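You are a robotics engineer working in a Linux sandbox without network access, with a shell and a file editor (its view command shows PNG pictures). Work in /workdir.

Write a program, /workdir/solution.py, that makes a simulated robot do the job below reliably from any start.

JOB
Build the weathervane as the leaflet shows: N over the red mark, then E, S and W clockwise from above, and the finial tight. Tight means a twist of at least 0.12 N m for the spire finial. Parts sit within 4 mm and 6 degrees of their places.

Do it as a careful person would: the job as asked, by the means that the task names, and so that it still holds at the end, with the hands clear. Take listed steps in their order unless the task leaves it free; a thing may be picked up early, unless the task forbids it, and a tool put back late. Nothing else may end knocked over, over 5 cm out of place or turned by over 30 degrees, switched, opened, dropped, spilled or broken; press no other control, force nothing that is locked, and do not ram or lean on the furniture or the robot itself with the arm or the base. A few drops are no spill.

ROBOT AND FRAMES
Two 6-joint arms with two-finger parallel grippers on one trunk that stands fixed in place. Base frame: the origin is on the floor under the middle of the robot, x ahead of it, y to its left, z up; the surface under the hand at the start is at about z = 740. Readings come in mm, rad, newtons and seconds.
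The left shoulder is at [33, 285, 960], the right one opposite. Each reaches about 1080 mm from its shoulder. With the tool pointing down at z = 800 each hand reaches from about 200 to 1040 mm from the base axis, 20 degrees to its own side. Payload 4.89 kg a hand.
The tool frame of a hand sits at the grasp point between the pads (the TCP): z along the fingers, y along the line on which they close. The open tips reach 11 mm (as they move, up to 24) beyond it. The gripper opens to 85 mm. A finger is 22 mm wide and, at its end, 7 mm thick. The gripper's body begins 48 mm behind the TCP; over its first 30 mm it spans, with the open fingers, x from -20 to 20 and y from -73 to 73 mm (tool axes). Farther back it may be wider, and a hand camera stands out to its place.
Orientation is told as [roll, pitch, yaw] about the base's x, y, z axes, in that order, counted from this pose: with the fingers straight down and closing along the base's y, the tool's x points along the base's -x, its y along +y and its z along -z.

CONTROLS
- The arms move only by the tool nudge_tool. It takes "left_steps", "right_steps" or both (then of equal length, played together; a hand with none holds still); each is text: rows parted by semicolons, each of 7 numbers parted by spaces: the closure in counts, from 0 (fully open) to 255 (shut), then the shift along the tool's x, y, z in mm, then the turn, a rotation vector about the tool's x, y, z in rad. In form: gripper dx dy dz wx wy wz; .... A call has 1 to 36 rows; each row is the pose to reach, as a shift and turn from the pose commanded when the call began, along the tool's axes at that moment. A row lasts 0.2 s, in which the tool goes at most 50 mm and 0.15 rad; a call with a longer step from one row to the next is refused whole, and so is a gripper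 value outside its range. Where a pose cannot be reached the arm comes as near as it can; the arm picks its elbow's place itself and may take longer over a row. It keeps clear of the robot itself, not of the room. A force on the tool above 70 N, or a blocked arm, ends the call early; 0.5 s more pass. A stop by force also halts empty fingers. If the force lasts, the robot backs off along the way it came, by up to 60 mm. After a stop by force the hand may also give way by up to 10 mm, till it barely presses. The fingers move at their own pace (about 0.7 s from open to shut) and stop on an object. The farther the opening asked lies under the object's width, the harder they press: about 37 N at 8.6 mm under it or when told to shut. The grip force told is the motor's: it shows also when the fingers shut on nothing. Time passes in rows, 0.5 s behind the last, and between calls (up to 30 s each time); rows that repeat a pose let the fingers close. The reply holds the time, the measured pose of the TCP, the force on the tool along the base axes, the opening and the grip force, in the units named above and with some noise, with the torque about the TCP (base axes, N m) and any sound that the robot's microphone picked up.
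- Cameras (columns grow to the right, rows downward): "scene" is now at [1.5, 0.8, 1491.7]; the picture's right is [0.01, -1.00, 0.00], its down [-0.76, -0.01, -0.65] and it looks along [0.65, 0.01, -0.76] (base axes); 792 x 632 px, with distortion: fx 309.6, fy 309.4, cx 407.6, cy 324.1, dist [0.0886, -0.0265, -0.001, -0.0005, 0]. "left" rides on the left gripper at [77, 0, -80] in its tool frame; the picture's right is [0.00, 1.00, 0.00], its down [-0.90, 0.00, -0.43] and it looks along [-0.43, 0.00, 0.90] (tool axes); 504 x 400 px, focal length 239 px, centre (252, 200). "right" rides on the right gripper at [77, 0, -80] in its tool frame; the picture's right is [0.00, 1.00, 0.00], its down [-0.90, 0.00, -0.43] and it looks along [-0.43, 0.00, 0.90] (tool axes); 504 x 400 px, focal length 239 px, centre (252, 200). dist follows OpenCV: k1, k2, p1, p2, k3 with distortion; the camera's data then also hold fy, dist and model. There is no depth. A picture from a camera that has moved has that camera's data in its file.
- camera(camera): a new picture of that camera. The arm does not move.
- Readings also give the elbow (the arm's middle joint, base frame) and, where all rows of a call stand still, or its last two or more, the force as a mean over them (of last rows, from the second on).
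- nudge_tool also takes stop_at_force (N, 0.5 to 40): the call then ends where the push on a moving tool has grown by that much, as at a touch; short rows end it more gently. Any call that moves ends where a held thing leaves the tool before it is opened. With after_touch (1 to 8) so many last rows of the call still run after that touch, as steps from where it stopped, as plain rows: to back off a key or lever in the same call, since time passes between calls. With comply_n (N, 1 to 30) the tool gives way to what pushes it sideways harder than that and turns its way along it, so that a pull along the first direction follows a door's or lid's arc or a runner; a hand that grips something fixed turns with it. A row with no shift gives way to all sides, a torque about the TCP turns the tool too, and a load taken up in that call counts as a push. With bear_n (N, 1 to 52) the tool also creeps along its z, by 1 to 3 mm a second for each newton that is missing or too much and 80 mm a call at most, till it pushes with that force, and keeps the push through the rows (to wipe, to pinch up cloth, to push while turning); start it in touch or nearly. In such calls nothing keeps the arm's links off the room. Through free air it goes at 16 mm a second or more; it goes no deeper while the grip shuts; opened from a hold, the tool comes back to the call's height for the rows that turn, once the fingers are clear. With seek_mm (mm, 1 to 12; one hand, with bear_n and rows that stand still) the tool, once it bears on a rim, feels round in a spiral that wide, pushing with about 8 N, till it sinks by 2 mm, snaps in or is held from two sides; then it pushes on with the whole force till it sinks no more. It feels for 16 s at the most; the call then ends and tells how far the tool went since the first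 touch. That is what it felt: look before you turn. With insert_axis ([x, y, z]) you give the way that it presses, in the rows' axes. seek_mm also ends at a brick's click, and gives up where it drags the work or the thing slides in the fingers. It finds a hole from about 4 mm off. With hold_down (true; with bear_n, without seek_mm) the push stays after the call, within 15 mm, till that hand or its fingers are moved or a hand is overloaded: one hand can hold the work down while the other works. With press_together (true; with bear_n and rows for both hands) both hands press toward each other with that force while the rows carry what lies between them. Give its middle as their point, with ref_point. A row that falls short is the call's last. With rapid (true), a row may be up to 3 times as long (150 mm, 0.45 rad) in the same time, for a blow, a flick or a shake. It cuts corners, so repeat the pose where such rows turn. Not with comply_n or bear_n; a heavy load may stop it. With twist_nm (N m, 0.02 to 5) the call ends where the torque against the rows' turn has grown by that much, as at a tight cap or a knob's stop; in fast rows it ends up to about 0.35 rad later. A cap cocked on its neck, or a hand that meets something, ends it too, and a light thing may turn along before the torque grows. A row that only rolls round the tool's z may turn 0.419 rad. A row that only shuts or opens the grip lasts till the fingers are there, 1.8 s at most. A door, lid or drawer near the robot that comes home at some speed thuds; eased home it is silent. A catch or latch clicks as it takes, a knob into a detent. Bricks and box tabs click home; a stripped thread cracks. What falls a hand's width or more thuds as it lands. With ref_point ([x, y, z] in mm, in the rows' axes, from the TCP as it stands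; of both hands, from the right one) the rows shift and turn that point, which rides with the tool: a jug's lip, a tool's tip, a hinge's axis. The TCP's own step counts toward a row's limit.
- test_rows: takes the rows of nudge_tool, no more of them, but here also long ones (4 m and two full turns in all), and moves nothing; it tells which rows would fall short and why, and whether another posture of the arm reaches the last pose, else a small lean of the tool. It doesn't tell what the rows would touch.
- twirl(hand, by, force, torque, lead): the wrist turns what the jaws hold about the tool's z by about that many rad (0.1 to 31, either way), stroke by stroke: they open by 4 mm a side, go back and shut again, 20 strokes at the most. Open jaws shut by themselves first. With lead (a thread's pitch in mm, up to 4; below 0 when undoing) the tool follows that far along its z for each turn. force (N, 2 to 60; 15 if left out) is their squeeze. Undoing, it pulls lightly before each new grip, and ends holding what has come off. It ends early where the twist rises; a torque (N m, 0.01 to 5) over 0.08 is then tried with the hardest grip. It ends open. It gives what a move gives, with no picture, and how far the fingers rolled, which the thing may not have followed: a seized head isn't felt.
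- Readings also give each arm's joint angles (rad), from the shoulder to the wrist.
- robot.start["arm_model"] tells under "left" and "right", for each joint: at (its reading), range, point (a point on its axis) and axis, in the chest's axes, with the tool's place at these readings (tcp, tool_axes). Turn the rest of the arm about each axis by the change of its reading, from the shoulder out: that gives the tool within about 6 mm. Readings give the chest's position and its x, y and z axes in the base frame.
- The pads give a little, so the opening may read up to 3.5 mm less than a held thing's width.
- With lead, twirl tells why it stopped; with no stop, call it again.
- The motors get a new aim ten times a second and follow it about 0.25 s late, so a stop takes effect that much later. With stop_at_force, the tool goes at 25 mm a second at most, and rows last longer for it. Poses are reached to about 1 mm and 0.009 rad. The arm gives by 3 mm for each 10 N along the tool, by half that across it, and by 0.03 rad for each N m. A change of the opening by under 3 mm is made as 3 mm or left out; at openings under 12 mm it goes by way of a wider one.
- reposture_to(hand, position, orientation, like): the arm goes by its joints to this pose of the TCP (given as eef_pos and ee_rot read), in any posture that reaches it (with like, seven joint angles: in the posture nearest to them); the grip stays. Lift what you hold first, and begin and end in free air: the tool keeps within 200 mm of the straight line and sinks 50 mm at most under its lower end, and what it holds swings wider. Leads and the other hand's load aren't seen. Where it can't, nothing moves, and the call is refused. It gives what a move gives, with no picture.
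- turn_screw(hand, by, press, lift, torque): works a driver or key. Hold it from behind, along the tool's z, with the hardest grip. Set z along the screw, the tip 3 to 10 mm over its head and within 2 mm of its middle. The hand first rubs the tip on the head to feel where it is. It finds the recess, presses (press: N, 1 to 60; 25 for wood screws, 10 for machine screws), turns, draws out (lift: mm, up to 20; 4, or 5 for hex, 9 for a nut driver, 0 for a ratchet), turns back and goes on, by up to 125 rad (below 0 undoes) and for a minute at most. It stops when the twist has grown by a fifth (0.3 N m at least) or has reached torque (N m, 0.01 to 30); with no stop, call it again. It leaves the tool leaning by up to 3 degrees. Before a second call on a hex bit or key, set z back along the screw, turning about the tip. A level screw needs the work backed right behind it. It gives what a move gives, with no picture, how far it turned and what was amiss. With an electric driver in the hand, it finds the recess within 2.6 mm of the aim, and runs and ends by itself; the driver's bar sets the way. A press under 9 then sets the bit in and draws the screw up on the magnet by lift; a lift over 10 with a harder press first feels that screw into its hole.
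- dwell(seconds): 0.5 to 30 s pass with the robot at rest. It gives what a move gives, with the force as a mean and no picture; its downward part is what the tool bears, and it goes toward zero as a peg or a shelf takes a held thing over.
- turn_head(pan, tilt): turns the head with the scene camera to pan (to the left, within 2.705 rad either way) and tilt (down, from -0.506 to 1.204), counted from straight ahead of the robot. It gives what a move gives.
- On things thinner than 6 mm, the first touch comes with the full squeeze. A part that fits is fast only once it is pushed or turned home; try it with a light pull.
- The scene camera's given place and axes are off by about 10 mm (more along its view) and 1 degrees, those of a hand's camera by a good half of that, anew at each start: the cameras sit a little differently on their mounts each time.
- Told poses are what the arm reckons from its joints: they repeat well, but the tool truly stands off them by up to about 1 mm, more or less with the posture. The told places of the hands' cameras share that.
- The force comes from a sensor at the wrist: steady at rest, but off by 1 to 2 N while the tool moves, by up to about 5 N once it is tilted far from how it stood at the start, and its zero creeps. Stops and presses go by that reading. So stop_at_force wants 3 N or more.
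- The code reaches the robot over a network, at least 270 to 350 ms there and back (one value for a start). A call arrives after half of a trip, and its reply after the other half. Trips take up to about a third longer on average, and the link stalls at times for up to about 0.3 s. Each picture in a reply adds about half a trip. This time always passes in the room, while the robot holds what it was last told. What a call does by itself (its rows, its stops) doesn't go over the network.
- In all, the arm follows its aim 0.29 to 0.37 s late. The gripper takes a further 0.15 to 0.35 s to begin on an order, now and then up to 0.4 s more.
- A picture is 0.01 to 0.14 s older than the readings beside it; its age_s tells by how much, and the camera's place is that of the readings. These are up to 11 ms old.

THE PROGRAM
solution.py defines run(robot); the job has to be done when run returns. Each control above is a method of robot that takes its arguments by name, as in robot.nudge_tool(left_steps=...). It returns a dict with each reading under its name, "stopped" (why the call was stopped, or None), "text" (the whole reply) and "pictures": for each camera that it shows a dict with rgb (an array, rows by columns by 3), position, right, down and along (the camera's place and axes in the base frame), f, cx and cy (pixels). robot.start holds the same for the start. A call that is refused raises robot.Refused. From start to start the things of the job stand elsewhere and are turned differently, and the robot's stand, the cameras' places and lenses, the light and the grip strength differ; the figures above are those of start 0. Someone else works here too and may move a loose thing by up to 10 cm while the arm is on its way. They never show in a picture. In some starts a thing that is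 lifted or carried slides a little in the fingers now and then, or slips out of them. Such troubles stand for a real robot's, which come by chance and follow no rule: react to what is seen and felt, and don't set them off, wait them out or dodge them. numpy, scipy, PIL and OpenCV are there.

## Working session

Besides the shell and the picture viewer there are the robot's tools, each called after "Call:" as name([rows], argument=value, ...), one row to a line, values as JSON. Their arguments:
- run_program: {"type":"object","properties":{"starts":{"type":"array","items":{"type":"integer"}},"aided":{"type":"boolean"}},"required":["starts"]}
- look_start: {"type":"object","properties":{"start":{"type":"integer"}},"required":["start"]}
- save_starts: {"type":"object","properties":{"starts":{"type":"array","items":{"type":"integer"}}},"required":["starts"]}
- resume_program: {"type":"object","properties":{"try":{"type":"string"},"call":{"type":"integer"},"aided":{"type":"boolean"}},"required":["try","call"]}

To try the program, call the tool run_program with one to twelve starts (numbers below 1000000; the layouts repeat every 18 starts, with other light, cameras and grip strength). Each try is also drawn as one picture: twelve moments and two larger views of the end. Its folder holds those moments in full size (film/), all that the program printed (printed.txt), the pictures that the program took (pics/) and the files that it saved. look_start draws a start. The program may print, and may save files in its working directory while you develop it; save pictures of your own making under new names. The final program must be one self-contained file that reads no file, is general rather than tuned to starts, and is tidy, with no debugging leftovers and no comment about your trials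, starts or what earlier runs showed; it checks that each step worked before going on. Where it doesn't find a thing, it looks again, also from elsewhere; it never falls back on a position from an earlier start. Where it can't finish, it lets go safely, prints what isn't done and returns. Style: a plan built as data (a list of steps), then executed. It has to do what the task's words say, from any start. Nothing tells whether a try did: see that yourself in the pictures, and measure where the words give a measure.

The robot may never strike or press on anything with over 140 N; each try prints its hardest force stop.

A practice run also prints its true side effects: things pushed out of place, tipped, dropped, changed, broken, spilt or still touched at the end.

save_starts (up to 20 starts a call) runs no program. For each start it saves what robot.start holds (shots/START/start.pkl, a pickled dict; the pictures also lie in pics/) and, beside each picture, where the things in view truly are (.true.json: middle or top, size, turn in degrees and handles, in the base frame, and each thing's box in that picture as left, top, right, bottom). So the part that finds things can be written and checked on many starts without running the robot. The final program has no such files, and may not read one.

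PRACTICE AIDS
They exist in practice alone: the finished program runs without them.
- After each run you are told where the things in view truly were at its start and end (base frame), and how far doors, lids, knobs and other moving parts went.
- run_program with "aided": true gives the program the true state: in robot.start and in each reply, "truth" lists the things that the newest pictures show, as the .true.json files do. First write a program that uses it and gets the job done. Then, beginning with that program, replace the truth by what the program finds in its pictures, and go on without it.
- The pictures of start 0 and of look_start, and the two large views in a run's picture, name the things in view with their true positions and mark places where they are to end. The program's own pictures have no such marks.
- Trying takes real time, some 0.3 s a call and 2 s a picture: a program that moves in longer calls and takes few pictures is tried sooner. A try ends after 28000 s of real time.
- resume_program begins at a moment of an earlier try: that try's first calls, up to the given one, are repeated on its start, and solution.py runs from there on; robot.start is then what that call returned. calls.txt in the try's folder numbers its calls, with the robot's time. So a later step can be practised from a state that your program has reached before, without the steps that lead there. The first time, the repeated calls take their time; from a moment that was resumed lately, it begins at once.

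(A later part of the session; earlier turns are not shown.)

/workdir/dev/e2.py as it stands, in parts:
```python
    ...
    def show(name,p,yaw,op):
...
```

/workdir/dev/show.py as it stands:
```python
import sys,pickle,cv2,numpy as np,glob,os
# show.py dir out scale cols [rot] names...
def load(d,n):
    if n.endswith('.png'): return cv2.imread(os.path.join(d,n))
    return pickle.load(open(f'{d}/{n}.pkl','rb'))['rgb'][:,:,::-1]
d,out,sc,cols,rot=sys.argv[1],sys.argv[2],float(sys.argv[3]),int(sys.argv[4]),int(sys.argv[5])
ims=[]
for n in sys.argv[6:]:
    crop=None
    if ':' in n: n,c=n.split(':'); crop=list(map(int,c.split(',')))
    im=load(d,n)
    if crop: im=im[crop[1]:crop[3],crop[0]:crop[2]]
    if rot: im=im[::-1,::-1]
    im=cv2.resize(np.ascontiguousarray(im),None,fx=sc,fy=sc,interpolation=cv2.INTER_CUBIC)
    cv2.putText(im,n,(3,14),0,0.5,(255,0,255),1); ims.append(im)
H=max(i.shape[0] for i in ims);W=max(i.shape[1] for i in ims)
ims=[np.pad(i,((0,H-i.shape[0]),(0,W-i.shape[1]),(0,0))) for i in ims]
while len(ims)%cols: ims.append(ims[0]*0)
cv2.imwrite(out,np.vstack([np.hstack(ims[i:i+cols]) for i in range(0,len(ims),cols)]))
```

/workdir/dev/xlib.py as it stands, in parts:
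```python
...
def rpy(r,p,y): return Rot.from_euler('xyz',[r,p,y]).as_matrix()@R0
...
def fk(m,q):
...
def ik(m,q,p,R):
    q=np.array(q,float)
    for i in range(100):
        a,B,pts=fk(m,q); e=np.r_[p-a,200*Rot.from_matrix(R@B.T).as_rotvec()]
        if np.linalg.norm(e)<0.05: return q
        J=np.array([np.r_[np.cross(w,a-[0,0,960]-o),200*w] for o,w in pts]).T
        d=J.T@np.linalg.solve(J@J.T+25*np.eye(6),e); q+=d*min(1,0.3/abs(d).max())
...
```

Call:
run_program(starts=[5], aided=true)

```text
start 5: the program ran to its end; ended at 272 s after 135 calls; force stops 7, the hardest at 85 N; side effects: none; picture: runs/004_start5/film.png
truly, at the start (base frame, mm): weathervane foot middle [469.0, 27.0, 850.0], turned 13.0 degrees; large globe middle [802.0, 355.0, 766.0], turned 96.0 degrees; compass hub middle [750.0, 62.0, 753.0], turned 136.0 degrees; small globe middle [640.0, 63.0, 758.0], turned -95.0 degrees; nylon bearing ring middle [605.0, 308.0, 774.0], turned -88.0 degrees; wind arrow middle [689.0, 322.0, 793.0], turned -88.0 degrees; north arm middle [636.0, -362.0, 789.0], turned -79.0 degrees; east arm middle [465.0, -267.0, 789.0], turned -79.0 degrees; south arm middle [489.0, -390.0, 789.0], turned -79.0 degrees; west arm middle [613.0, -240.0, 789.0], turned -79.0 degrees; spire finial middle [665.0, -14.0, 762.0], turned 160.0 degrees; letter board middle [550.0, -310.0, 758.0], turned -79.0 degrees; globe board middle [595.0, 300.0, 766.0], turned -88.0 degrees; weathervane leaflet middle [900.0, -260.0, 873.0], turned -102.0 degrees
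truly, at the end (base frame, mm): weathervane foot middle [469.0, 27.0, 850.0], turned 13.0 degrees; large globe middle [794.0, 356.0, 766.0], turned 107.0 degrees; compass hub middle [748.0, 64.0, 753.0], turned 136.0 degrees; small globe middle [640.0, 63.0, 758.0], turned -95.0 degrees; nylon bearing ring middle [605.0, 307.0, 774.0], turned -72.0 degrees; wind arrow middle [689.0, 322.0, 793.0], turned -88.0 degrees; east arm middle [465.0, -267.0, 789.0], turned -79.0 degrees; south arm middle [489.0, -390.0, 789.0], turned -79.0 degrees; spire finial middle [665.0, -14.0, 762.0], turned 160.0 degrees; globe board middle [595.0, 300.0, 766.0], turned -88.0 degrees; weathervane leaflet middle [900.0, -260.0, 873.0], turned -102.0 degrees; letter board middle [550.0, -310.0, 758.0], turned -79.0 degrees
652.9   24.6 1115.7] ea 0.066 None
  ! left want [ 650.   70. 1100.] at [ 648.8   74.5 1082.9] ea 0.072 None
  ! left want [640.  63. 827.] at [ 642.3   61.6 1001.1] ea 0.043 stopped in row 5 (left hand): the force on the tool passed its limit at 84 N (the readings are from after the stop) (hand on the other arm); the commanded pose is now the measured one
  ! left want [640.  63. 767.] at [642.8  61.7 922.4] ea 0.013 None
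small 0.0 17.5
  ! left want [640.  63. 807.] at [642.8  61.7 922.4] ea 0.000 None
[-0.3, 0.4, -0.1] 0.0
  ! left want [640.  63. 807.] at [643.9  61.6 973.1] ea 0.047 stopped in row 6 (left hand): the force on the tool passed its limit at 85 N (the readings are from after the stop) (hand on the other arm); the commanded pose is now the measured one
  ! left want [640.   63.  767.5] at [644.1  62.5 893.3] ea 0.016 None
  ! left want [ 665.  -14. 1080.] at [ 661.4   -4.3 1081.2] ea 0.008 None
  ! left want [665. -14. 825.] at [ 662.9   -6.4 1057.1] ea 0.054 stopped in row 3 (left hand): the force on the tool passed its limit at 80 N (the readings are from after the stop) (hand on the other arm); the commanded pose is now the measured one
  ! left want [665. -14. 765.] at [ 669.1   -6.5 1006.6] ea 0.100 stopped in row 9 (left hand): the force on the tool passed its limit at 76 N (the readings are from after the stop) (hand on the other arm); the commanded pose is now the measured one
fin 0.0 17.0
  ! left want [665. -14. 805.] at [667.6  -7.2 945.6] ea 0.083 stopped in row 14 (left hand): the force on the tool passed its limit at 76 N (the readings are from after the stop) (hand on the other arm); the commanded pose is now the measured one
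  ! left want [ 665.  -14. 1080.] at [ 661.7  -15.5 1080.6] ea 0.023 None
[-0.5, 0.8, -0.5] 0.0
  ! left want [665. -14. 805.] at [669.9 -11.  937. ] ea 0.069 stopped in row 6 (left hand): the force on the tool passed its limit at 70 N (the readings are from after the stop) (hand on the other arm); the commanded pose is now the measured one
  ! left want [665.  -14.  765.5] at [668.8 -12.6 900.9] ea 0.077 stopped in row 14 (left hand): the force on the tool passed its limit at 76 N (the readings are from after the stop) (hand on the other arm); the commanded pose is now the measured one
  ! left want [668.8 -12.6 900.9] at [668.9  -9.4 901.2] ea 0.005 None
  ! left want [ 665.  -14. 1080.] at [ 662.3  -20.1 1080. ] ea 0.023 None
ring 21.9 20.5
[-0.2, 0.1, 0.0] 20.8
arrow 17.3 20.9
[-0.3, 0.5, -1.3] 17.3
```

```bash
cd /workdir; head -22 runs/004_start5/printed.txt | cut -c1-150; python3 dev/show.py runs/004_start5 /tmp/a.png 1.0 3 1 hand-30 hand60 handg255 fingL0 fingL120 fingL255;  python3 dev/show.py runs/004_start5 /tmp/b.png 2.0 4 1 $(for n in big hub ring arrow; do for k in side under; do echo ${n}_$k:152,100,352,300; done; done) $(for n in big hub ring arrow; do echo ${n}_own:152,170,352,370; done)
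```

```text
0 85.3 0.0
40 72.4 0.1
80 58.3 0.1
120 45.1 0.3
160 32.4 0.0
200 18.1 0.1
230 8.4 0.1
255 0.0 16.6
big 55.6 21.5
[0.1, 0.1, -1.2] 55.1
hub 77.2 20.4
[0.2, 0.5, -1.4] 77.2
  ! left want [ 650.   30. 1100.] at [ 652.9   24.6 1115.7] ea 0.066 None
  ! left want [ 650.   70. 1100.] at [ 648.8   74.5 1082.9] ea 0.072 None
  ! left want [640.  63. 827.] at [ 642.3   61.6 1001.1] ea 0.043 stopped in row 5 (left hand): the force on the tool passed its limit at 84 N (the re
  ! left want [640.  63. 767.] at [642.8  61.7 922.4] ea 0.013 None
small 0.0 17.5
  ! left want [640.  63. 807.] at [642.8  61.7 922.4] ea 0.000 None
[-0.3, 0.4, -0.1] 0.0
  ! left want [640.  63. 807.] at [643.9  61.6 973.1] ea 0.047 stopped in row 6 (left hand): the force on the tool passed its limit at 85 N (the readi
  ! left want [640.   63.  767.5] at [644.1  62.5 893.3] ea 0.016 None
  ! left want [ 665.  -14. 1080.] at [ 661.4   -4.3 1081.2] ea 0.008 None
```

View /tmp/a.png

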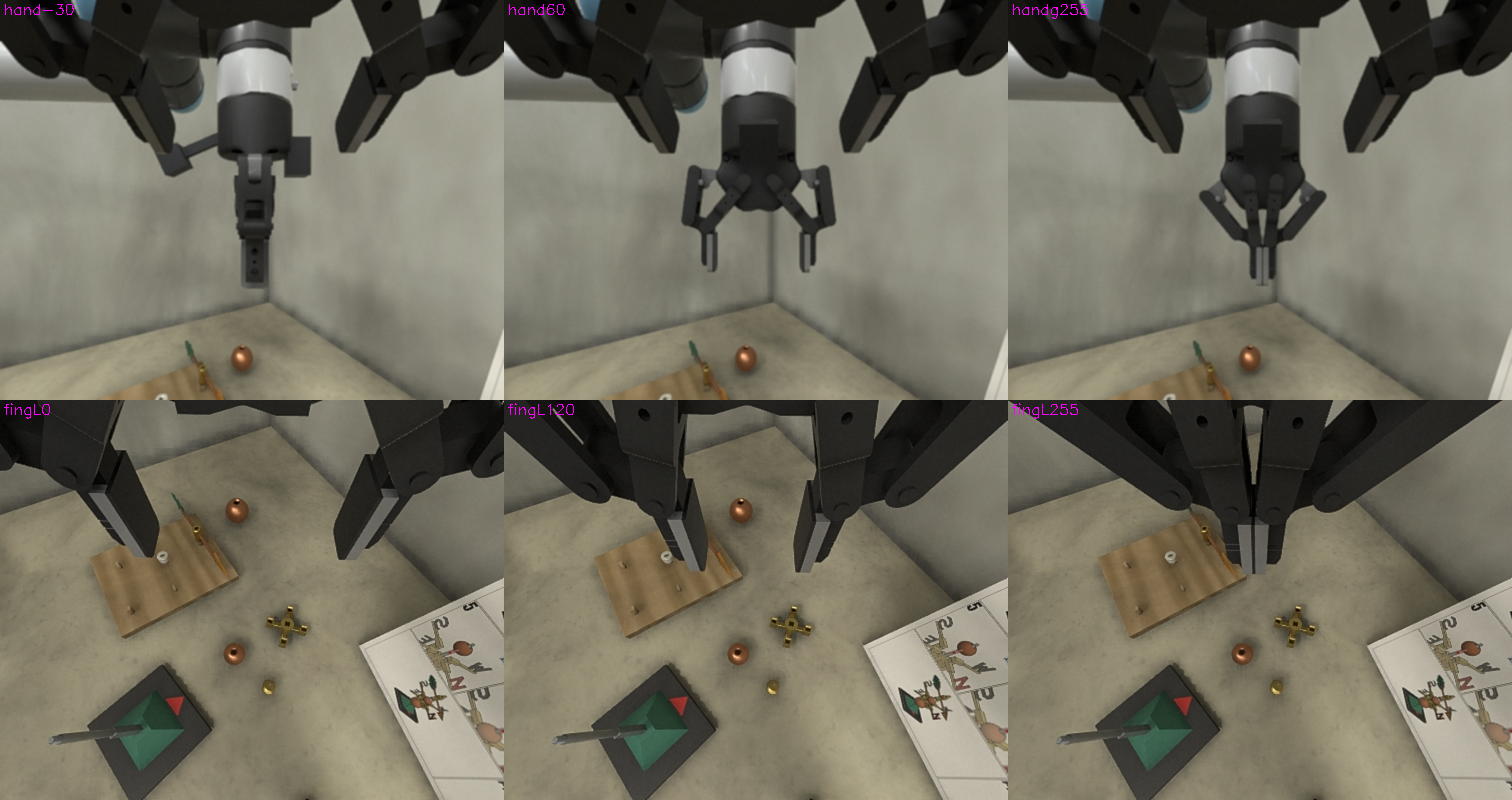

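View /tmp/b.png

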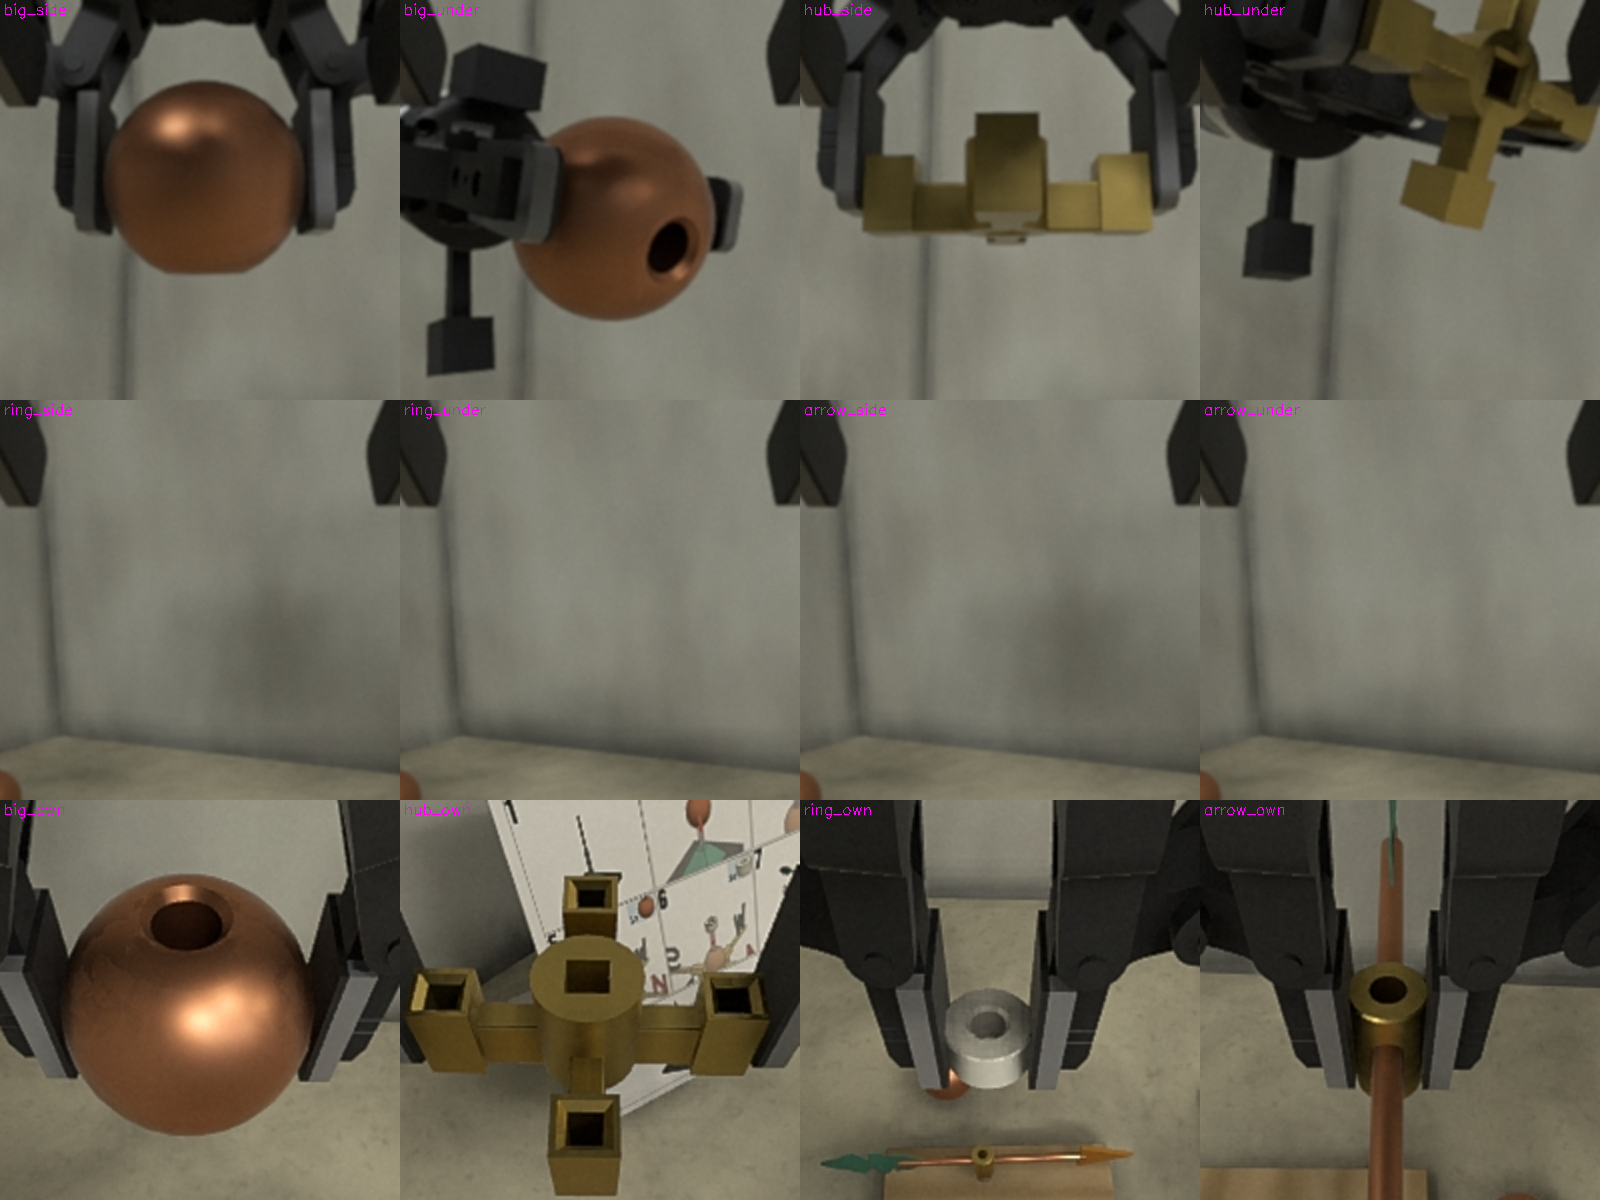

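```bash
cd /workdir
python3 - <<'E'
import sys; sys.path.insert(0,'/workdir/dev')
from xlib import *
np.set_printoptions(precision=3,suppress=True,linewidth=150)
for h in ('left','right'):
    A=[]
    for s in range(18):
        d=pickle.load(open(f'shots/{s}/start.pkl','rb')); p=d['pictures'][h]
        R=rpy(*d[h+'_ee_rot']); C=np.c_[p['right'],p['down'],p['along']]
        A.append(np.r_[R.T@(p['position']-d[h+'_eef_pos']),1000*Rot.from_matrix(CAMR.T@R.T@C).as_rotvec(),p['f'],p['cx']])
    print(h,np.mean(A,0),np.std(A,0)); print(np.array(A)[:5])
E
python3 dev/show.py runs/004_start5 /tmp/a.png 4 2 1 hand-30:190,100,370,280 hand60:160,110,340,290
```

```text
left [ 76.905  -0.123 -80.333  -0.021   0.159  -0.36  238.7   252.   ] [0.792 0.987 0.186 0.957 0.954 0.916 0.    0.   ]
[[ 75.701  -0.249 -80.4     0.042   0.502   0.896 238.7   252.   ]
 [ 76.5    -1.2   -80.5    -0.537   0.718  -1.355 238.7   252.   ]
 [ 77.697  -1.516 -80.497  -0.184   1.642  -2.021 238.7   252.   ]
 [ 77.398  -0.794 -80.202   0.357  -1.25   -0.161 238.7   252.   ]
 [ 77.397   1.455 -80.4     1.474   0.862  -0.74  238.7   252.   ]]
right [ 76.991   0.118 -80.459   0.098   0.165   0.002 238.7   252.   ] [0.497 0.726 0.167 0.879 1.17  1.416 0.    0.   ]
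[[ 77.1     0.7   -80.5    -0.      1.224  -0.246 238.7   252.   ]
 [ 76.6     0.6   -80.3    -0.447   1.211  -1.617 238.7   252.   ]
 [ 75.8     0.6   -80.8     0.58   -0.473  -2.359 238.7   252.   ]
 [ 76.5     0.4   -80.3     0.357  -0.794   0.977 238.7   252.   ]
 [ 77.702  -0.745 -80.6     1.34    0.944   0.373 238.7   252.   ]]
```

View /tmp/a.png

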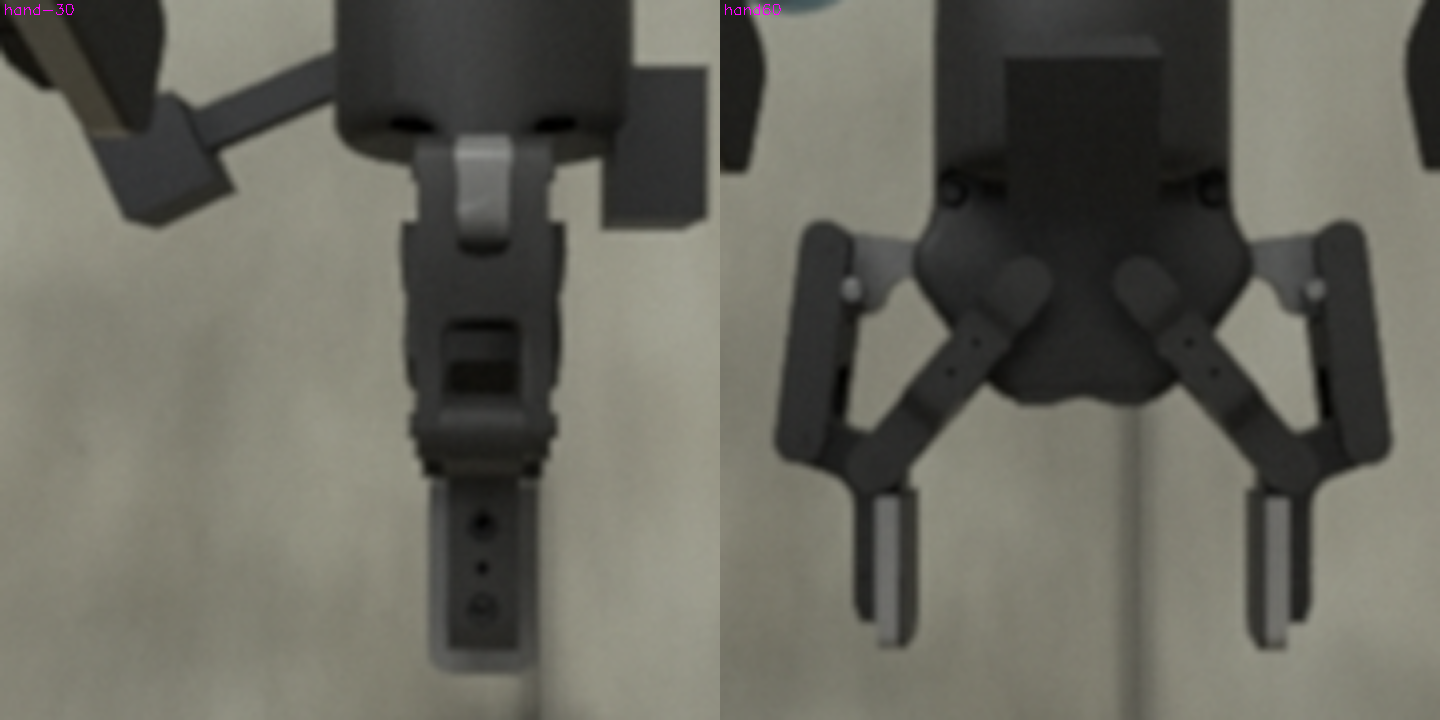

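```bash
cd /workdir/dev && cat > s1_geometry.py <<'E'
"""Builds the weathervane in the leaflet's order.

Every thing on the table has a model made of convex solids. The hand cameras
are calibrated on the foot, the models are fitted to their pictures, and each
part is gripped, measured again in the fingers, lowered on to its seat by feel
and checked there. Lengths are in mm, angles in degrees unless named otherwise,
and poses are 4 x 4 matrices.
"""
from collections import namedtuple
from functools import cached_property
from itertools import product

import cv2
import numpy as np
from scipy.spatial import ConvexHull, cKDTree
from scipy.spatial.transform import Rotation

TABLE = 740.0
UP = np.array([0.0, 0.0, 1.0])


class Trouble(Exception):
    """A step went otherwise than it should."""


# ---------------------------------------------------------------- geometry

def pose(rotation=None, position=(0, 0, 0)):
    result = np.eye(4)
    if rotation is not None:
        result[:3, :3] = rotation
    result[:3, 3] = position
    return result


def shift(x=0.0, y=0.0, z=0.0):
    return pose(None, (x, y, z))


def turn(axis, degrees):
    return pose(Rotation.from_euler(axis, degrees, degrees=True).as_matrix())


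def screw(step):
    """The pose given by a shift and a rotation vector in rad."""
    return pose(Rotation.from_rotvec(step[3:]).as_matrix(), step[:3])


def unscrew(frame):
    return np.r_[frame[:3, 3], Rotation.from_matrix(frame[:3, :3]).as_rotvec()]


def inverse(frame):
    return pose(frame[:3, :3].T, -frame[:3, :3].T @ frame[:3, 3])


def carried(frame, points):
    return np.asarray(points) @ frame[:3, :3].T + frame[:3, 3]


def unit(vectors):
    return vectors / (np.linalg.norm(vectors, axis=-1, keepdims=True) + 1e-12)


def angle_between(a, b):
    return np.degrees(np.arccos(np.clip(unit(a) @ unit(b), -1, 1)))


def wrapped(degrees, period=360):
    return (degrees + period / 2) % period - period / 2


def heading(vector):
    return np.degrees(np.arctan2(vector[1], vector[0]))


def difference(a, b):
    """How far apart two poses are, in mm and in degrees."""
    step = unscrew(inverse(a) @ b)
    return np.linalg.norm(step[:3]), np.degrees(np.linalg.norm(step[3:]))


def between(a, b, share):
    return a @ screw(share * unscrew(inverse(a) @ b))


def pointed(frame, axis):
    """The frame swung about its origin so that its z lies along the axis."""
    swing = unit(np.cross(frame[:3, 2], axis)) * np.radians(angle_between(frame[:3, 2], axis))
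    return pose(Rotation.from_rotvec(swing).as_matrix() @ frame[:3, :3], frame[:3, 3])


def tool_pose(position, facing=0.0, slant=0.0):
    """Fingers down, then slanted towards the heading with the camera underneath."""
    return shift(*position) @ turn("z", facing) @ turn("y", 180 - slant)


E
cat > s4_arm.py <<'E'
# ---------------------------------------------------------------- arms

SIDE = {"left": 1, "right": -1}
CRUISE = 1075.0
FULL_GAP = 85.0


def arm_skeleton(hand, tool):
    """The wrist roll in rad and balls (x, y, z, radius) that cover the arm; None if out of reach."""
    side = SIDE[hand]
    base = np.array([60.0, 420.0 * side, 960.0])
    pointing = tool[:3, 2]
    wrist = tool[:3, 3] - 242 * pointing
    radius = np.linalg.norm((wrist - base)[:2])
    if radius < 200:
        return None
    swing = np.radians(heading(wrist - base)) + side * np.arcsin(134 / radius)
    ahead = np.array([np.cos(swing), np.sin(swing), 0.0])
    across = np.cross(UP, ahead)
    link = np.cross(pointing, across)
    if np.linalg.norm(link) < 0.3:
        return None
    link = unit(link)
    knuckle = wrist - 100 * link
    out, high = (knuckle - base) @ ahead, knuckle[2] - base[2]
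    span = np.hypot(out, high)
    if not 220 < span < 808:
        return None
    rise = np.arctan2(high, out) + np.arccos((425 ** 2 + span ** 2 - 392 ** 2) / (850 * span))
    level = np.cross(link, pointing)
    roll = np.arctan2(np.cross(level, tool[:3, 1]) @ pointing, level @ tool[:3, 1])
    if abs(roll) > 2.9:
        return None
    inward = -side * across
    elbow = base + 425 * (np.cos(rise) * ahead + np.sin(rise) * UP)
    links = ((base + 138 * inward, elbow + 138 * inward, 70, 8),
             (elbow + 150 * inward, elbow, 70, 4),
             (elbow, knuckle - 127 * inward, 52, 10),
             (knuckle - 140 * inward, knuckle, 52, 5),
             (knuckle - 15 * link, wrist, 52, 4),
             (wrist - 15 * pointing, wrist + 95 * pointing, 48, 4))
    return roll, np.vstack([np.c_[np.linspace(a, b, n), np.full(n, r)] for a, b, r, n in links])


def tip_reach(gap):
    """How far the finger tips stand beyond the TCP at this opening."""
    return 24 - 13 * min(1.0, max(gap, 0.0) / FULL_GAP) ** 2.4


def hand_boxes(gap):
    """Boxes (low corner, high corner) that cover the hand, in the tool frame."""
    tip, half = tip_reach(gap), gap / 2
    boxes = [((-20, -27, -64), (20, 27, -48)), ((-20, -43, -110), (20, 43, -62)),
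             ((-38, -38, -150), (38, 38, -100)), ((-53, -19, -122), (-27, 19, -81)),
             ((62, -13, -114), (92, 13, -81)), ((35, -6, -125), (66, 6, -98))]
    finger = [((-11, half, tip - 38), (11, half + 7.5, tip)),
              ((-8, half, tip - 44), (8, half + 15, tip - 5)),
              ((-16, half + 1, tip - 58), (16, half + 20, tip - 36)),
              ((-16, half + 10, tip - 62), (16, half + 33, tip - 42)),
              ((-20, 8 + half / 3, -95), (20, 60 + half / 3, tip - 56))]
    boxes += finger + [((a[0], -b[1], a[2]), (b[0], -a[1], b[2])) for a, b in finger]
    return np.array(boxes, float)


def box_corners(boxes):
    picks = np.array(list(product((0, 1), repeat=3)))
    return boxes[:, picks, np.arange(3)]


class Obstacles:
    """Points on the surfaces that a hand has to keep clear of, and the other arm."""

    def __init__(self, points, other_arm):
        self.points = points
        self.tree = cKDTree(points)
        self.other_arm = other_arm

    def to_boxes(self, frame, boxes):
        """The distance from boxes to the nearest thing or the table, up to 40 mm."""
        corners = box_corners(boxes).reshape(-1, 3)
        least = min(40.0, carried(frame, corners)[:, 2].min() - TABLE)
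        local = carried(inverse(frame), self.points)
        local = local[((local > corners.min(0) - 40) & (local < corners.max(0) + 40)).all(1)]
        if len(local):
            outside = np.maximum(np.maximum(boxes[:, :1] - local, local - boxes[:, 1:]), 0)
            least = min(least, np.sqrt((outside ** 2).sum(2).min()))
        return least

    def to_arm(self, hand, tool):
        """The arm's clearance less a margin; below zero also where it cannot reach."""
        skeleton = arm_skeleton(hand, tool)
        if skeleton is None:
            return -1.0
        balls = skeleton[1]
        things = np.minimum(self.tree.query(balls[:, :3])[0], balls[:, 2] - TABLE) - balls[:, 3]
        balls = np.vstack([balls, hand_balls(tool)])
        apart = np.linalg.norm(balls[:, None, :3] - self.other_arm[:, :3], axis=2)
        return min(things.min() - 8, (apart - balls[:, 3:] - self.other_arm[:, 3]).min() - 15)

    def clearance(self, hand, tools, gap, load=None):
        """The least clearance over some tool poses; load is (pose in the tool, boxes)."""
        least = 40.0
        for tool in tools:
            least = min(least, self.to_arm(hand, tool))
            if least > 0:
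                least = min(least, self.to_boxes(tool, hand_boxes(gap)))
            if least > 0 and load is not None:
                least = min(least, self.to_boxes(tool @ load[0], load[1]))
            if least <= 0:
                break
        return least


def hand_balls(tool):
    return np.c_[carried(tool, [(0, 0, -45), (20, 0, -100)]), (80, 80)]


def route(hand, start, goal, step=45.0):
    """Poses along a straight line, turning the way round that the wrist allows; None if none does."""
    swing = unscrew(pose(goal[:3, :3] @ start[:3, :3].T))[3:]
    for spin in (0, -np.sign(swing[2]) * 2 * np.pi):
        def at(share):
            rotation = Rotation.from_rotvec(spin * share * UP) * Rotation.from_rotvec(swing * share)
            return pose(rotation.as_matrix() @ start[:3, :3], start[:3, 3] + share * (goal - start)[:3, 3])
        fastest = max(difference(at(s), at(s + 0.05))[1] for s in np.arange(0, 1, 0.05)) * 20
        count = max(1, int(np.ceil(max(difference(start, goal)[0] / step, fastest / 7.8))))
        poses = [at((i + 1) / count) for i in range(count)]
        skeletons = [arm_skeleton(hand, p) for p in poses]
        if all(skeletons) and np.all(np.abs(np.diff([s[0] for s in skeletons])) < 1):
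            return poses
    return None


class Arm:
    """One arm: its readings and its elementary moves."""

    def __init__(self, robot, hand):
        self.robot = robot
        self.hand = hand
        self.readings = robot.start
        self.aim = self.tool
        self.closure = 0

    @property
    def tool(self):
        rotation = Rotation.from_euler("xyz", self.readings[self.hand + "_ee_rot"]).as_matrix()
        return pose(rotation, self.readings[self.hand + "_eef_pos"]) @ turn("y", 180)

    @property
    def gap(self):
        return self.readings[self.hand + "_finger_gap"]

    @property
    def force(self):
        return np.array(self.readings[self.hand + "_wrist_force"])

    @property
    def balls(self):
        skeleton = arm_skeleton(self.hand, self.tool)
        return np.vstack([hand_balls(self.tool)] + ([skeleton[1]] if skeleton else []))

    def play(self, poses, **options):
        """Runs through the poses; returns why the arm was stopped, or None."""
        while poses:
            steps = [unscrew(inverse(self.aim) @ p) for p in poses[:20]]
            rows = "; ".join(" ".join([str(self.closure)] + [f"{v:.5f}" for v in s]) for s in steps)
            self.readings = self.robot.nudge_tool(**{self.hand + "_steps": rows}, **options)
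            self.aim, poses = poses[len(steps) - 1], poses[len(steps):]
            off, askew = difference(self.aim, self.tool)
            if self.readings["stopped"] or off > 6 or askew > 3:
                self.aim = self.tool
                return self.readings["stopped"] or "the arm fell short"
        return None

    def line(self, goal, step=45.0, **options):
        distance, angle = difference(self.aim, goal)
        count = max(1, int(np.ceil(max(distance / step, angle / 7.8))))
        return self.play([between(self.aim, goal, (i + 1) / count) for i in range(count)], **options)

    def set_gap(self, gap):
        self.closure = int(np.clip(round(255 * (1 - gap / FULL_GAP)), 0, 255))
        self.play([self.aim])


E
cat > /tmp/t.py <<'E'
import pickle
exec(open('/workdir/dev/s1_geometry.py').read()+open('/workdir/dev/s4_arm.py').read())
np.set_printoptions(precision=2,suppress=True,linewidth=150)
import sys; sys.path.insert(0,'/workdir/dev'); import xlib
s=pickle.load(open('/workdir/shots/5/start.pkl','rb')); M=s['arm_model']
for h in M:
  for f,sl in ((0,0),(50,40),(-100,40),(150,10)):
    T=tool_pose((650,30,900),f,sl); print(np.abs(T[:3,:3]-xlib.rpy(0,-np.radians(sl),np.radians(f))).max()<1e-9,end=' ')
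    q=xlib.ik(M[h],M[h]['at'],T[:3,3],T[:3,:3]); k=arm_skeleton(h,T); print(h,q, k and (round(k[0],2),k[1][11]), xlib.fk(M[h],q)[2][3][0])
E
python3 /tmp/t.py
```

```text
True left [0.39 0.6  0.   1.41 2.01 1.57 0.39] (np.float64(-0.39), array([ 282.09,  327.81, 1310.43,   70.  ])) [279.41 321.38 350.43]
True left [0.61 0.67 0.   1.47 2.22 2.27 1.46] (np.float64(-1.46), array([ 276.96,  267.14, 1291.95,   70.  ])) [272.9  261.45 331.97]
True left [ 0.16  0.57  0.    1.63  2.19  0.87 -1.59] (np.float64(1.59), array([ 287.28,  382.79, 1317.19,   70.  ])) [286.12 375.94 357.21]
True left [0.4  0.69 0.   1.23 1.74 1.59 3.02] None [305.68 308.31 328.38]
True right [0.47 0.68 0.   1.28 1.96 1.57 0.47] (np.float64(0.47), array([ 298.12, -299.04, 1290.6 ,   70.  ])) [ 294.97 -292.78  330.57]
True right [ 0.37  0.58  0.    1.83  3.04  1.25 -0.4 ] (np.float64(-0.4), array([ 276.31, -337.28, 1316.36,   70.  ])) [ 273.8  -330.73  356.36]
True right [0.62 1.08 0.   0.55 1.09 2.04 2.49] (np.float64(2.49), array([ 365.8 , -202.54, 1159.57,   70.  ])) [ 361.69 -196.89  199.66]
True right [ 0.42  0.72  0.    1.2   1.81  1.43 -2.2 ] (np.float64(-2.2), array([ 314.21, -305.54, 1280.79,   70.  ])) [ 311.27 -299.17  320.83]
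```

```bash
cd /workdir/dev && cat > e3.py <<'E'
import pickle
def boxpts(t):
    s=np.array(t['size'])/2; g=[np.linspace(-a,a,int(a/3)+2) for a in s]
    P=np.array(np.meshgrid(*g)).reshape(3,-1).T; P=P[(np.abs(P)>s-1e-6).any(1)]
    if 'foot' in t['name']: P=np.vstack([P[P[:,2]<-60],[[0,0,z] for z in range(-60,112,3)]])
    if 'leaflet' in t['name']: P=np.array([[x,y*(0.7-0.0)-0 if 0 else -96+ (z+132)/265*134*k+192*(1-k)-(1-k)*(z+132)/265*58,z] for x in range(-210,211,10) for z in range(-132,134,8) for k in (0,1) for y in (0,)])
    return carried(shift(*t['centre'])@turn('z',t['yaw']),P)
def view_pose(target,dist,facing,slant,dip=12):
    T=tool_pose((0,0,0),facing,slant); d=np.radians(dip)
    return shift(*(np.array(target)-carried(T,np.array([77,0,-80.4])+dist*np.array([-np.sin(d),0,np.cos(d)]))))@T
def run(robot):
    np.set_printoptions(precision=1,suppress=True)
    A={h:Arm(robot,h) for h in SIDE}; TT={t['name']:t for t in robot.start['truth']}; out=[]
    def obst(h): return Obstacles(np.vstack([boxpts(t) for t in TT.values()]),A['left' if h=='right' else 'right'].balls)
    def high(T): T=T.copy(); T[2,3]=max(T[2,3],CRUISE); return T
    def plan(h,G):
        O=obst(h)
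        if O.clearance(h,[G],85)<12: return None
        for via in ([G],[high(A[h].aim),high(G),G]):
            P=[];c=A[h].aim
            for v in via:
                r=route(h,c,v)
                if r is None: P=None;break
                P+=r;c=v
            if P and O.clearance(h,P,85)>8: return P
    def snap(h,tag):
        r=robot.camera(camera=h); p=dict(r['pictures'][h]); TT.update({t['name']:t for t in r['truth']})
        p.update(tag=tag,hand=h,tool=A[h].tool,aim=A[h].aim,gap=A[h].gap,truth=dict(TT)); out.append(p)
    def go(h,Gs,tag=None):
        for G in Gs:
            P=plan(h,G)
            if P:
                s=A[h].play(P)
                if s: print(h,tag,s)
                if tag: snap(h,tag)
                return True
        print('no way',h,tag)
    def park(h): go(h,[tool_pose((430,430*SIDE[h],1100))])
    park('right');park('left')
    for h in ('left','right'):
        s=SIDE[h]
        for p,sl in (((520,330*s,1090),-12),((800,300*s,1090),-8),((680,60*s,1100),-10)): go(h,[tool_pose(p,0,sl)],'survey')
        F=np.array(TT['weathervane foot']['centre'])
        for f,sl,d,z in ((0,0,290,790),(-85,0,290,790),(85,0,290,790),(-50*s,35,220,830),(35*s,35,220,830),(-50*s,45,170,900)):
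            go(h,[view_pose([F[0],F[1],z],d,f+k,sl,20) for k in (0,15,-15,30,-30)],'foot')
        for n in (['large globe','compass hub','small globe','spire finial','nylon bearing ring','wind arrow'] if s>0 else ['north arm','east arm','south arm','west arm']):
            C=TT[n]['centre']; f0=TT[n]['yaw']+90 if s<0 else 0
            go(h,[view_pose(C,160,f0+k+(90 if s<0 else 0),sl) for sl in (0,12) for k in (0,30,-30,60,-60)],n)
            go(h,[view_pose(C,d,f0+k,35,20) for d in (135,170) for k in ((0,20,-20) if s<0 or 'arrow' in n else (-50,0,-90,50))],n)
        park(h)
    pickle.dump(out,open('data.pkl','wb'))
E
cat s1_geometry.py s4_arm.py e3.py > ../solution.py
```

```text
(no output)
```

Call:
run_program(starts=[0,6], aided=true)

```text
start 0: the program ran to its end; ended at 156 s after 80 calls; force stops 0; side effects: none; picture: runs/005_start0/film.png
truly, at the start (base frame, mm): weathervane foot middle [608.0, -29.0, 850.0], turned -50.0 degrees; large globe middle [814.0, 239.0, 766.0], turned -82.0 degrees; compass hub middle [504.0, 379.0, 761.0], turned 37.0 degrees; small globe middle [457.0, 152.0, 776.0], turned 139.0 degrees; nylon bearing ring middle [577.0, 242.0, 774.0], turned -95.0 degrees; wind arrow middle [663.0, 245.0, 793.0], turned -95.0 degrees; north arm middle [569.0, -443.0, 789.0], turned -108.0 degrees; east arm middle [465.0, -277.0, 789.0], turned -108.0 degrees; south arm middle [426.0, -397.0, 789.0], turned -108.0 degrees; west arm middle [607.0, -325.0, 789.0], turned -108.0 degrees; spire finial middle [744.0, -50.0, 762.0], turned -118.0 degrees; weathervane leaflet middle [797.0, -421.0, 873.0], turned -90.0 degrees; globe board middle [567.0, 235.0, 766.0], turned -95.0 degrees; letter board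 middle [519.0, -356.0, 758.0], turned -108.0 degrees
truly, at the end (base frame, mm): weathervane foot middle [608.0, -29.0, 850.0], turned -50.0 degrees; large globe middle [814.0, 239.0, 766.0], turned -82.0 degrees; compass hub middle [504.0, 379.0, 761.0], turned 37.0 degrees; small globe middle [457.0, 152.0, 776.0], turned 139.0 degrees; nylon bearing ring middle [577.0, 242.0, 774.0], turned -95.0 degrees; wind arrow middle [663.0, 245.0, 793.0], turned -95.0 degrees; north arm middle [569.0, -443.0, 789.0], turned -108.0 degrees; east arm middle [465.0, -277.0, 789.0], turned -108.0 degrees; south arm middle [426.0, -397.0, 789.0], turned -108.0 degrees; west arm middle [607.0, -325.0, 789.0], turned -108.0 degrees; spire finial middle [744.0, -50.0, 762.0], turned -118.0 degrees; letter board middle [519.0, -356.0, 758.0], turned -108.0 degrees; globe board middle [567.0, 235.0, 766.0], turned -95.0 degrees
left compass hub stopped in row 13 (left hand): the arm was blocked (forearm on something outside); the commanded pose is now the measured one
no way right south arm

start 6: the program ran to its end; ended at 138 s after 79 calls; force stops 0; side effects: none; picture: runs/005_start6/film.png
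truly, at the start (base frame, mm): weathervane foot middle [829.0, -1.0, 850.0], turned -110.0 degrees; large globe middle [890.0, 277.0, 767.0], turned -123.0 degrees; compass hub middle [577.0, 34.0, 753.0], turned -128.0 degrees; small globe middle [749.0, 167.0, 776.0], turned -175.0 degrees; nylon bearing ring middle [722.0, 231.0, 774.0], turned -93.0 degrees; wind arrow middle [808.0, 237.0, 793.0], turned -93.0 degrees; north arm middle [735.0, -301.0, 789.0], turned -80.0 degrees; east arm middle [566.0, -203.0, 789.0], turned -80.0 degrees; south arm middle [587.0, -326.0, 789.0], turned -80.0 degrees; west arm middle [714.0, -179.0, 789.0], turned -80.0 degrees; spire finial middle [487.0, 82.0, 762.0], turned 12.0 degrees; letter board middle [650.0, -247.0, 758.0], turned -80.0 degrees; globe board middle [712.0, 224.0, 766.0], turned -93.0 degrees; weathervane leaflet middle [947.0, -422.0, 873.0], turned -90.0 degrees
truly, at the end (base frame, mm): weathervane foot middle [829.0, -1.0, 850.0], turned -110.0 degrees; large globe middle [890.0, 277.0, 767.0], turned -123.0 degrees; compass hub middle [577.0, 34.0, 753.0], turned -128.0 degrees; small globe middle [749.0, 167.0, 776.0], turned -175.0 degrees; nylon bearing ring middle [722.0, 231.0, 774.0], turned -93.0 degrees; wind arrow middle [808.0, 237.0, 793.0], turned -93.0 degrees; north arm middle [735.0, -301.0, 789.0], turned -80.0 degrees; east arm middle [566.0, -203.0, 789.0], turned -80.0 degrees; south arm middle [587.0, -326.0, 789.0], turned -80.0 degrees; west arm middle [714.0, -179.0, 789.0], turned -80.0 degrees; spire finial middle [487.0, 82.0, 762.0], turned 12.0 degrees
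no way left foot
```

```bash
cd /workdir; cat > /tmp/t.py <<'E'
import pickle
exec(open('/workdir/dev/s1_geometry.py').read()+open('/workdir/dev/s4_arm.py').read())
np.set_printoptions(precision=2,suppress=True,linewidth=150)
CAMR=np.array([[0,1,0],[-0.9026,0,-0.4304],[-0.4304,0,0.9026]]).T
for s in (0,6):
  D=pickle.load(open(f'runs/005_start{s}/data.pkl','rb'))
  for i,p in enumerate(D):
    C=pose(np.c_[p['right'],p['down'],p['along']],p['position'])
    m=inverse(p['tool'])@C@pose(CAMR.T); k=arm_skeleton(p['hand'],p['tool'])[1]
    if s==0 and i<26: print(i,p['hand'],p['tag'][:8].ljust(8),'mount',unscrew(m)*[1,1,1,1e3,1e3,1e3],'trk',unscrew(inverse(p['aim'])@p['tool'])*[1,1,1,1e3,1e3,1e3],'maxy %.0f'%(np.abs(k[:,1])+k[:,3]).max())
    if s==0 and i==12: print(k[[11,21,22,26,30]])
E
python3 /tmp/t.py; python3 dev/show.py runs/005_start0 /tmp/a.png 0.8 2 0 film/$(ls runs/005_start0/film | sed -n 5p) film/$(ls runs/005_start0/film | sed -n 6p)
```

```text
0 left survey   mount [ 75.81  -0.49 -80.82  -1.18   0.35  -0.17] trk [-0.23  0.9  -0.36  0.42  1.56 -1.96] maxy 514
1 left survey   mount [ 76.03  -0.3  -81.63  -0.85  -0.22  -0.52] trk [ 0.1   0.2   0.72 -0.    1.37 -0.  ] maxy 495
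2 left survey   mount [ 75.42  -0.68 -80.72  -1.58  -0.32  -0.44] trk [-0.02  0.3   0.1   0.35 -1.53 -1.97] maxy 410
3 left foot     mount [ 75.34  -0.02 -80.57  -1.12   0.4    0.02] trk [-0.09  0.2   0.31  4.    3.   -0.01] maxy 391
4 left foot     mount [ 76.39   1.04 -80.3   -0.18   0.12  -0.88] trk [-0.17 -0.38  0.31  3.   -0.   -1.53] maxy 398
5 left foot     mount [ 77.41  -1.24 -80.56  -0.14   0.47   0.62] trk [ 0.87 -0.31  0.21 -3.   -2.    1.53] maxy 375
6 left foot     mount [ 75.25   0.55 -79.34   0.39   1.21  -2.13] trk [-0.3  -0.46 -0.41 -6.23 -2.14  1.09] maxy 447
7 left foot     mount [ 75.62  -1.25 -79.73   0.11   1.21   1.5 ] trk [ 0.92  0.32 -0.9   4.35 -3.14 -0.92] maxy 393
8 left foot     mount [ 75.47   0.96 -79.03  -0.59   0.27  -1.74] trk [-0.11 -0.49 -0.39 -0.63 -6.61  2.34] maxy 444
9 left large gl mount [ 75.9   -0.65 -79.42  -1.24  -1.82   0.7 ] trk [ 0.53  0.   -0.5   5.    4.99 -2.01] maxy 471
10 left large gl mount [ 75.8    0.41 -79.7   -0.13   1.33  -2.2 ] trk [-0.64 -0.56  0.25 -2.79 -0.16  6.01] maxy 528
11 left compass  mount [ 75.66  -0.55 -80.35  -0.93  -0.97  -1.12] trk [ 0.13  0.1  -0.2  -0.    2.    2.  ] maxy 549
12 left compass  mount [ 75.71   1.1  -80.28  -1.66   2.47  -4.39] trk [0. 0. 0. 0. 0. 0.] maxy 633
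[[ 152.15  470.06 1371.86   70.  ]
 [ 350.38  569.79 1048.64   52.  ]
 [ 344.17  581.22 1048.64   52.  ]
 [ 411.    458.2  1048.64   52.  ]
 [ 496.44  504.62 1025.28   52.  ]]
13 left small gl mount [ 75.44  -0.27 -80.35   0.3   -0.65  -0.16] trk [-0.77  0.1   0.9  -5.   -1.99 -3.  ] maxy 456
14 left small gl mount [ 75.97   0.8  -79.03   0.89  -0.96  -1.78] trk [-0.19  0.92  0.79 -2.95  5.87 -1.36] maxy 479
15 left spire fi mount [ 75.26  -1.45 -79.96   1.7   -2.31  -0.16] trk [-1.91  0.66  0.1  -4.99  2.01 -5.4 ] maxy 363
16 left spire fi mount [ 75.54   0.89 -79.51  -1.42   1.13   0.75] trk [ 0.37  2.16  0.65 -1.53  1.87 -2.18] maxy 380
17 left nylon be mount [ 75.56  -0.76 -80.53  -2.01   1.25  -0.9 ] trk [-1.27  0.8   0.2   2.   -3.    0.  ] maxy 477
18 left nylon be mount [ 75.2    0.52 -79.77  -0.96   2.02  -1.53] trk [-0.13  1.76  0.5  -9.95 -0.13 -1.36] maxy 525
19 left wind arr mount [ 75.83  -0.57 -80.6   -1.3   -2.35   0.87] trk [-0.87  1.7   0.5   0.01  4.   -7.  ] maxy 476
20 left wind arr mount [ 75.48  -0.56 -79.38  -1.51   1.49   0.05] trk [-0.84  1.2   0.88 -2.87 -2.13 -4.09] maxy 472
21 right survey   mount [ 77.3    0.96 -80.57  -0.7    0.34  -1.29] trk [ 1.04 -0.8  -0.09 -2.   -1.44 -0.  ] maxy 514
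22 right survey   mount [ 77.75   0.79 -80.77  -0.34  -0.89  -0.65] trk [ 0.69 -0.7   0.8  -1.72 -1.62 -1.98] maxy 496
23 right survey   mount [ 77.43   0.82 -80.14  -0.18  -0.52  -0.04] trk [-0.76 -1.1   0.27  0.35  0.47 -1.97] maxy 410
24 right foot     mount [ 77.34   0.94 -80.37  -1.13   0.13  -0.6 ] trk [-0.79 -0.2   0.01  2.    3.   -0.  ] maxy 418
25 right foot     mount [ 77.73  -0.88 -80.44   0.62   0.6   -3.64] trk [-0.18  0.92  0.01 -0.    2.    0.47] maxy 405
```

View /tmp/a.png

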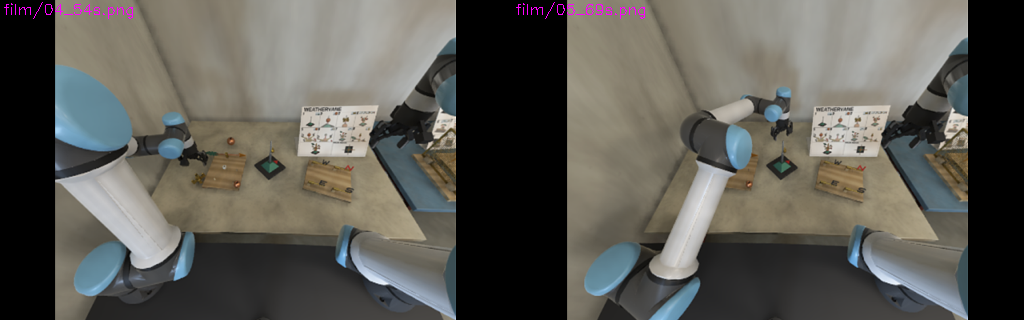

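```bash
cd /workdir; cat > /tmp/t.py <<'E'
import pickle,cv2,numpy as np
ims=[]
for s in range(18):
    p=pickle.load(open(f'shots/{s}/start.pkl','rb'))['pictures']['scene']
    X,Y=np.meshgrid(np.arange(1500,-100,-6.),np.arange(1000,-1000,-6.),indexing='ij')
    P=np.stack([X,Y,X*0+740],-1).reshape(-1,3); R=np.array([p['right'],p['down'],p['along']])
    uv=cv2.projectPoints((P-p['position'])@R.T,np.zeros(3),np.zeros(3),np.array([[p['f'],0,p['cx']],[0,p['fy'],p['cy']],[0,0,1]]),p['dist'])[0].reshape(*X.shape,2).astype(np.float32)
    im=cv2.remap(p['rgb'][:,:,::-1].copy(),uv,None,cv2.INTER_LINEAR)
    for y in (500,600,700): cv2.line(im,(int((1000-y)/6),0),(int((1000-y)/6),400),(0,0,255) if y==600 else (0,160,255),1)
    for x in (1100,1200,300): cv2.line(im,(0,int((1500-x)/6)),(400,int((1500-x)/6)),(255,0,0),1)
    cv2.putText(im,str(s),(3,14),0,0.5,(255,0,255),1); ims.append(im[20:,:300])
cv2.imwrite('/tmp/a.png',np.vstack([np.hstack(ims[i:i+6]) for i in (0,6,12)]))
E
python3 /tmp/t.py
```

```text
(no output)
```

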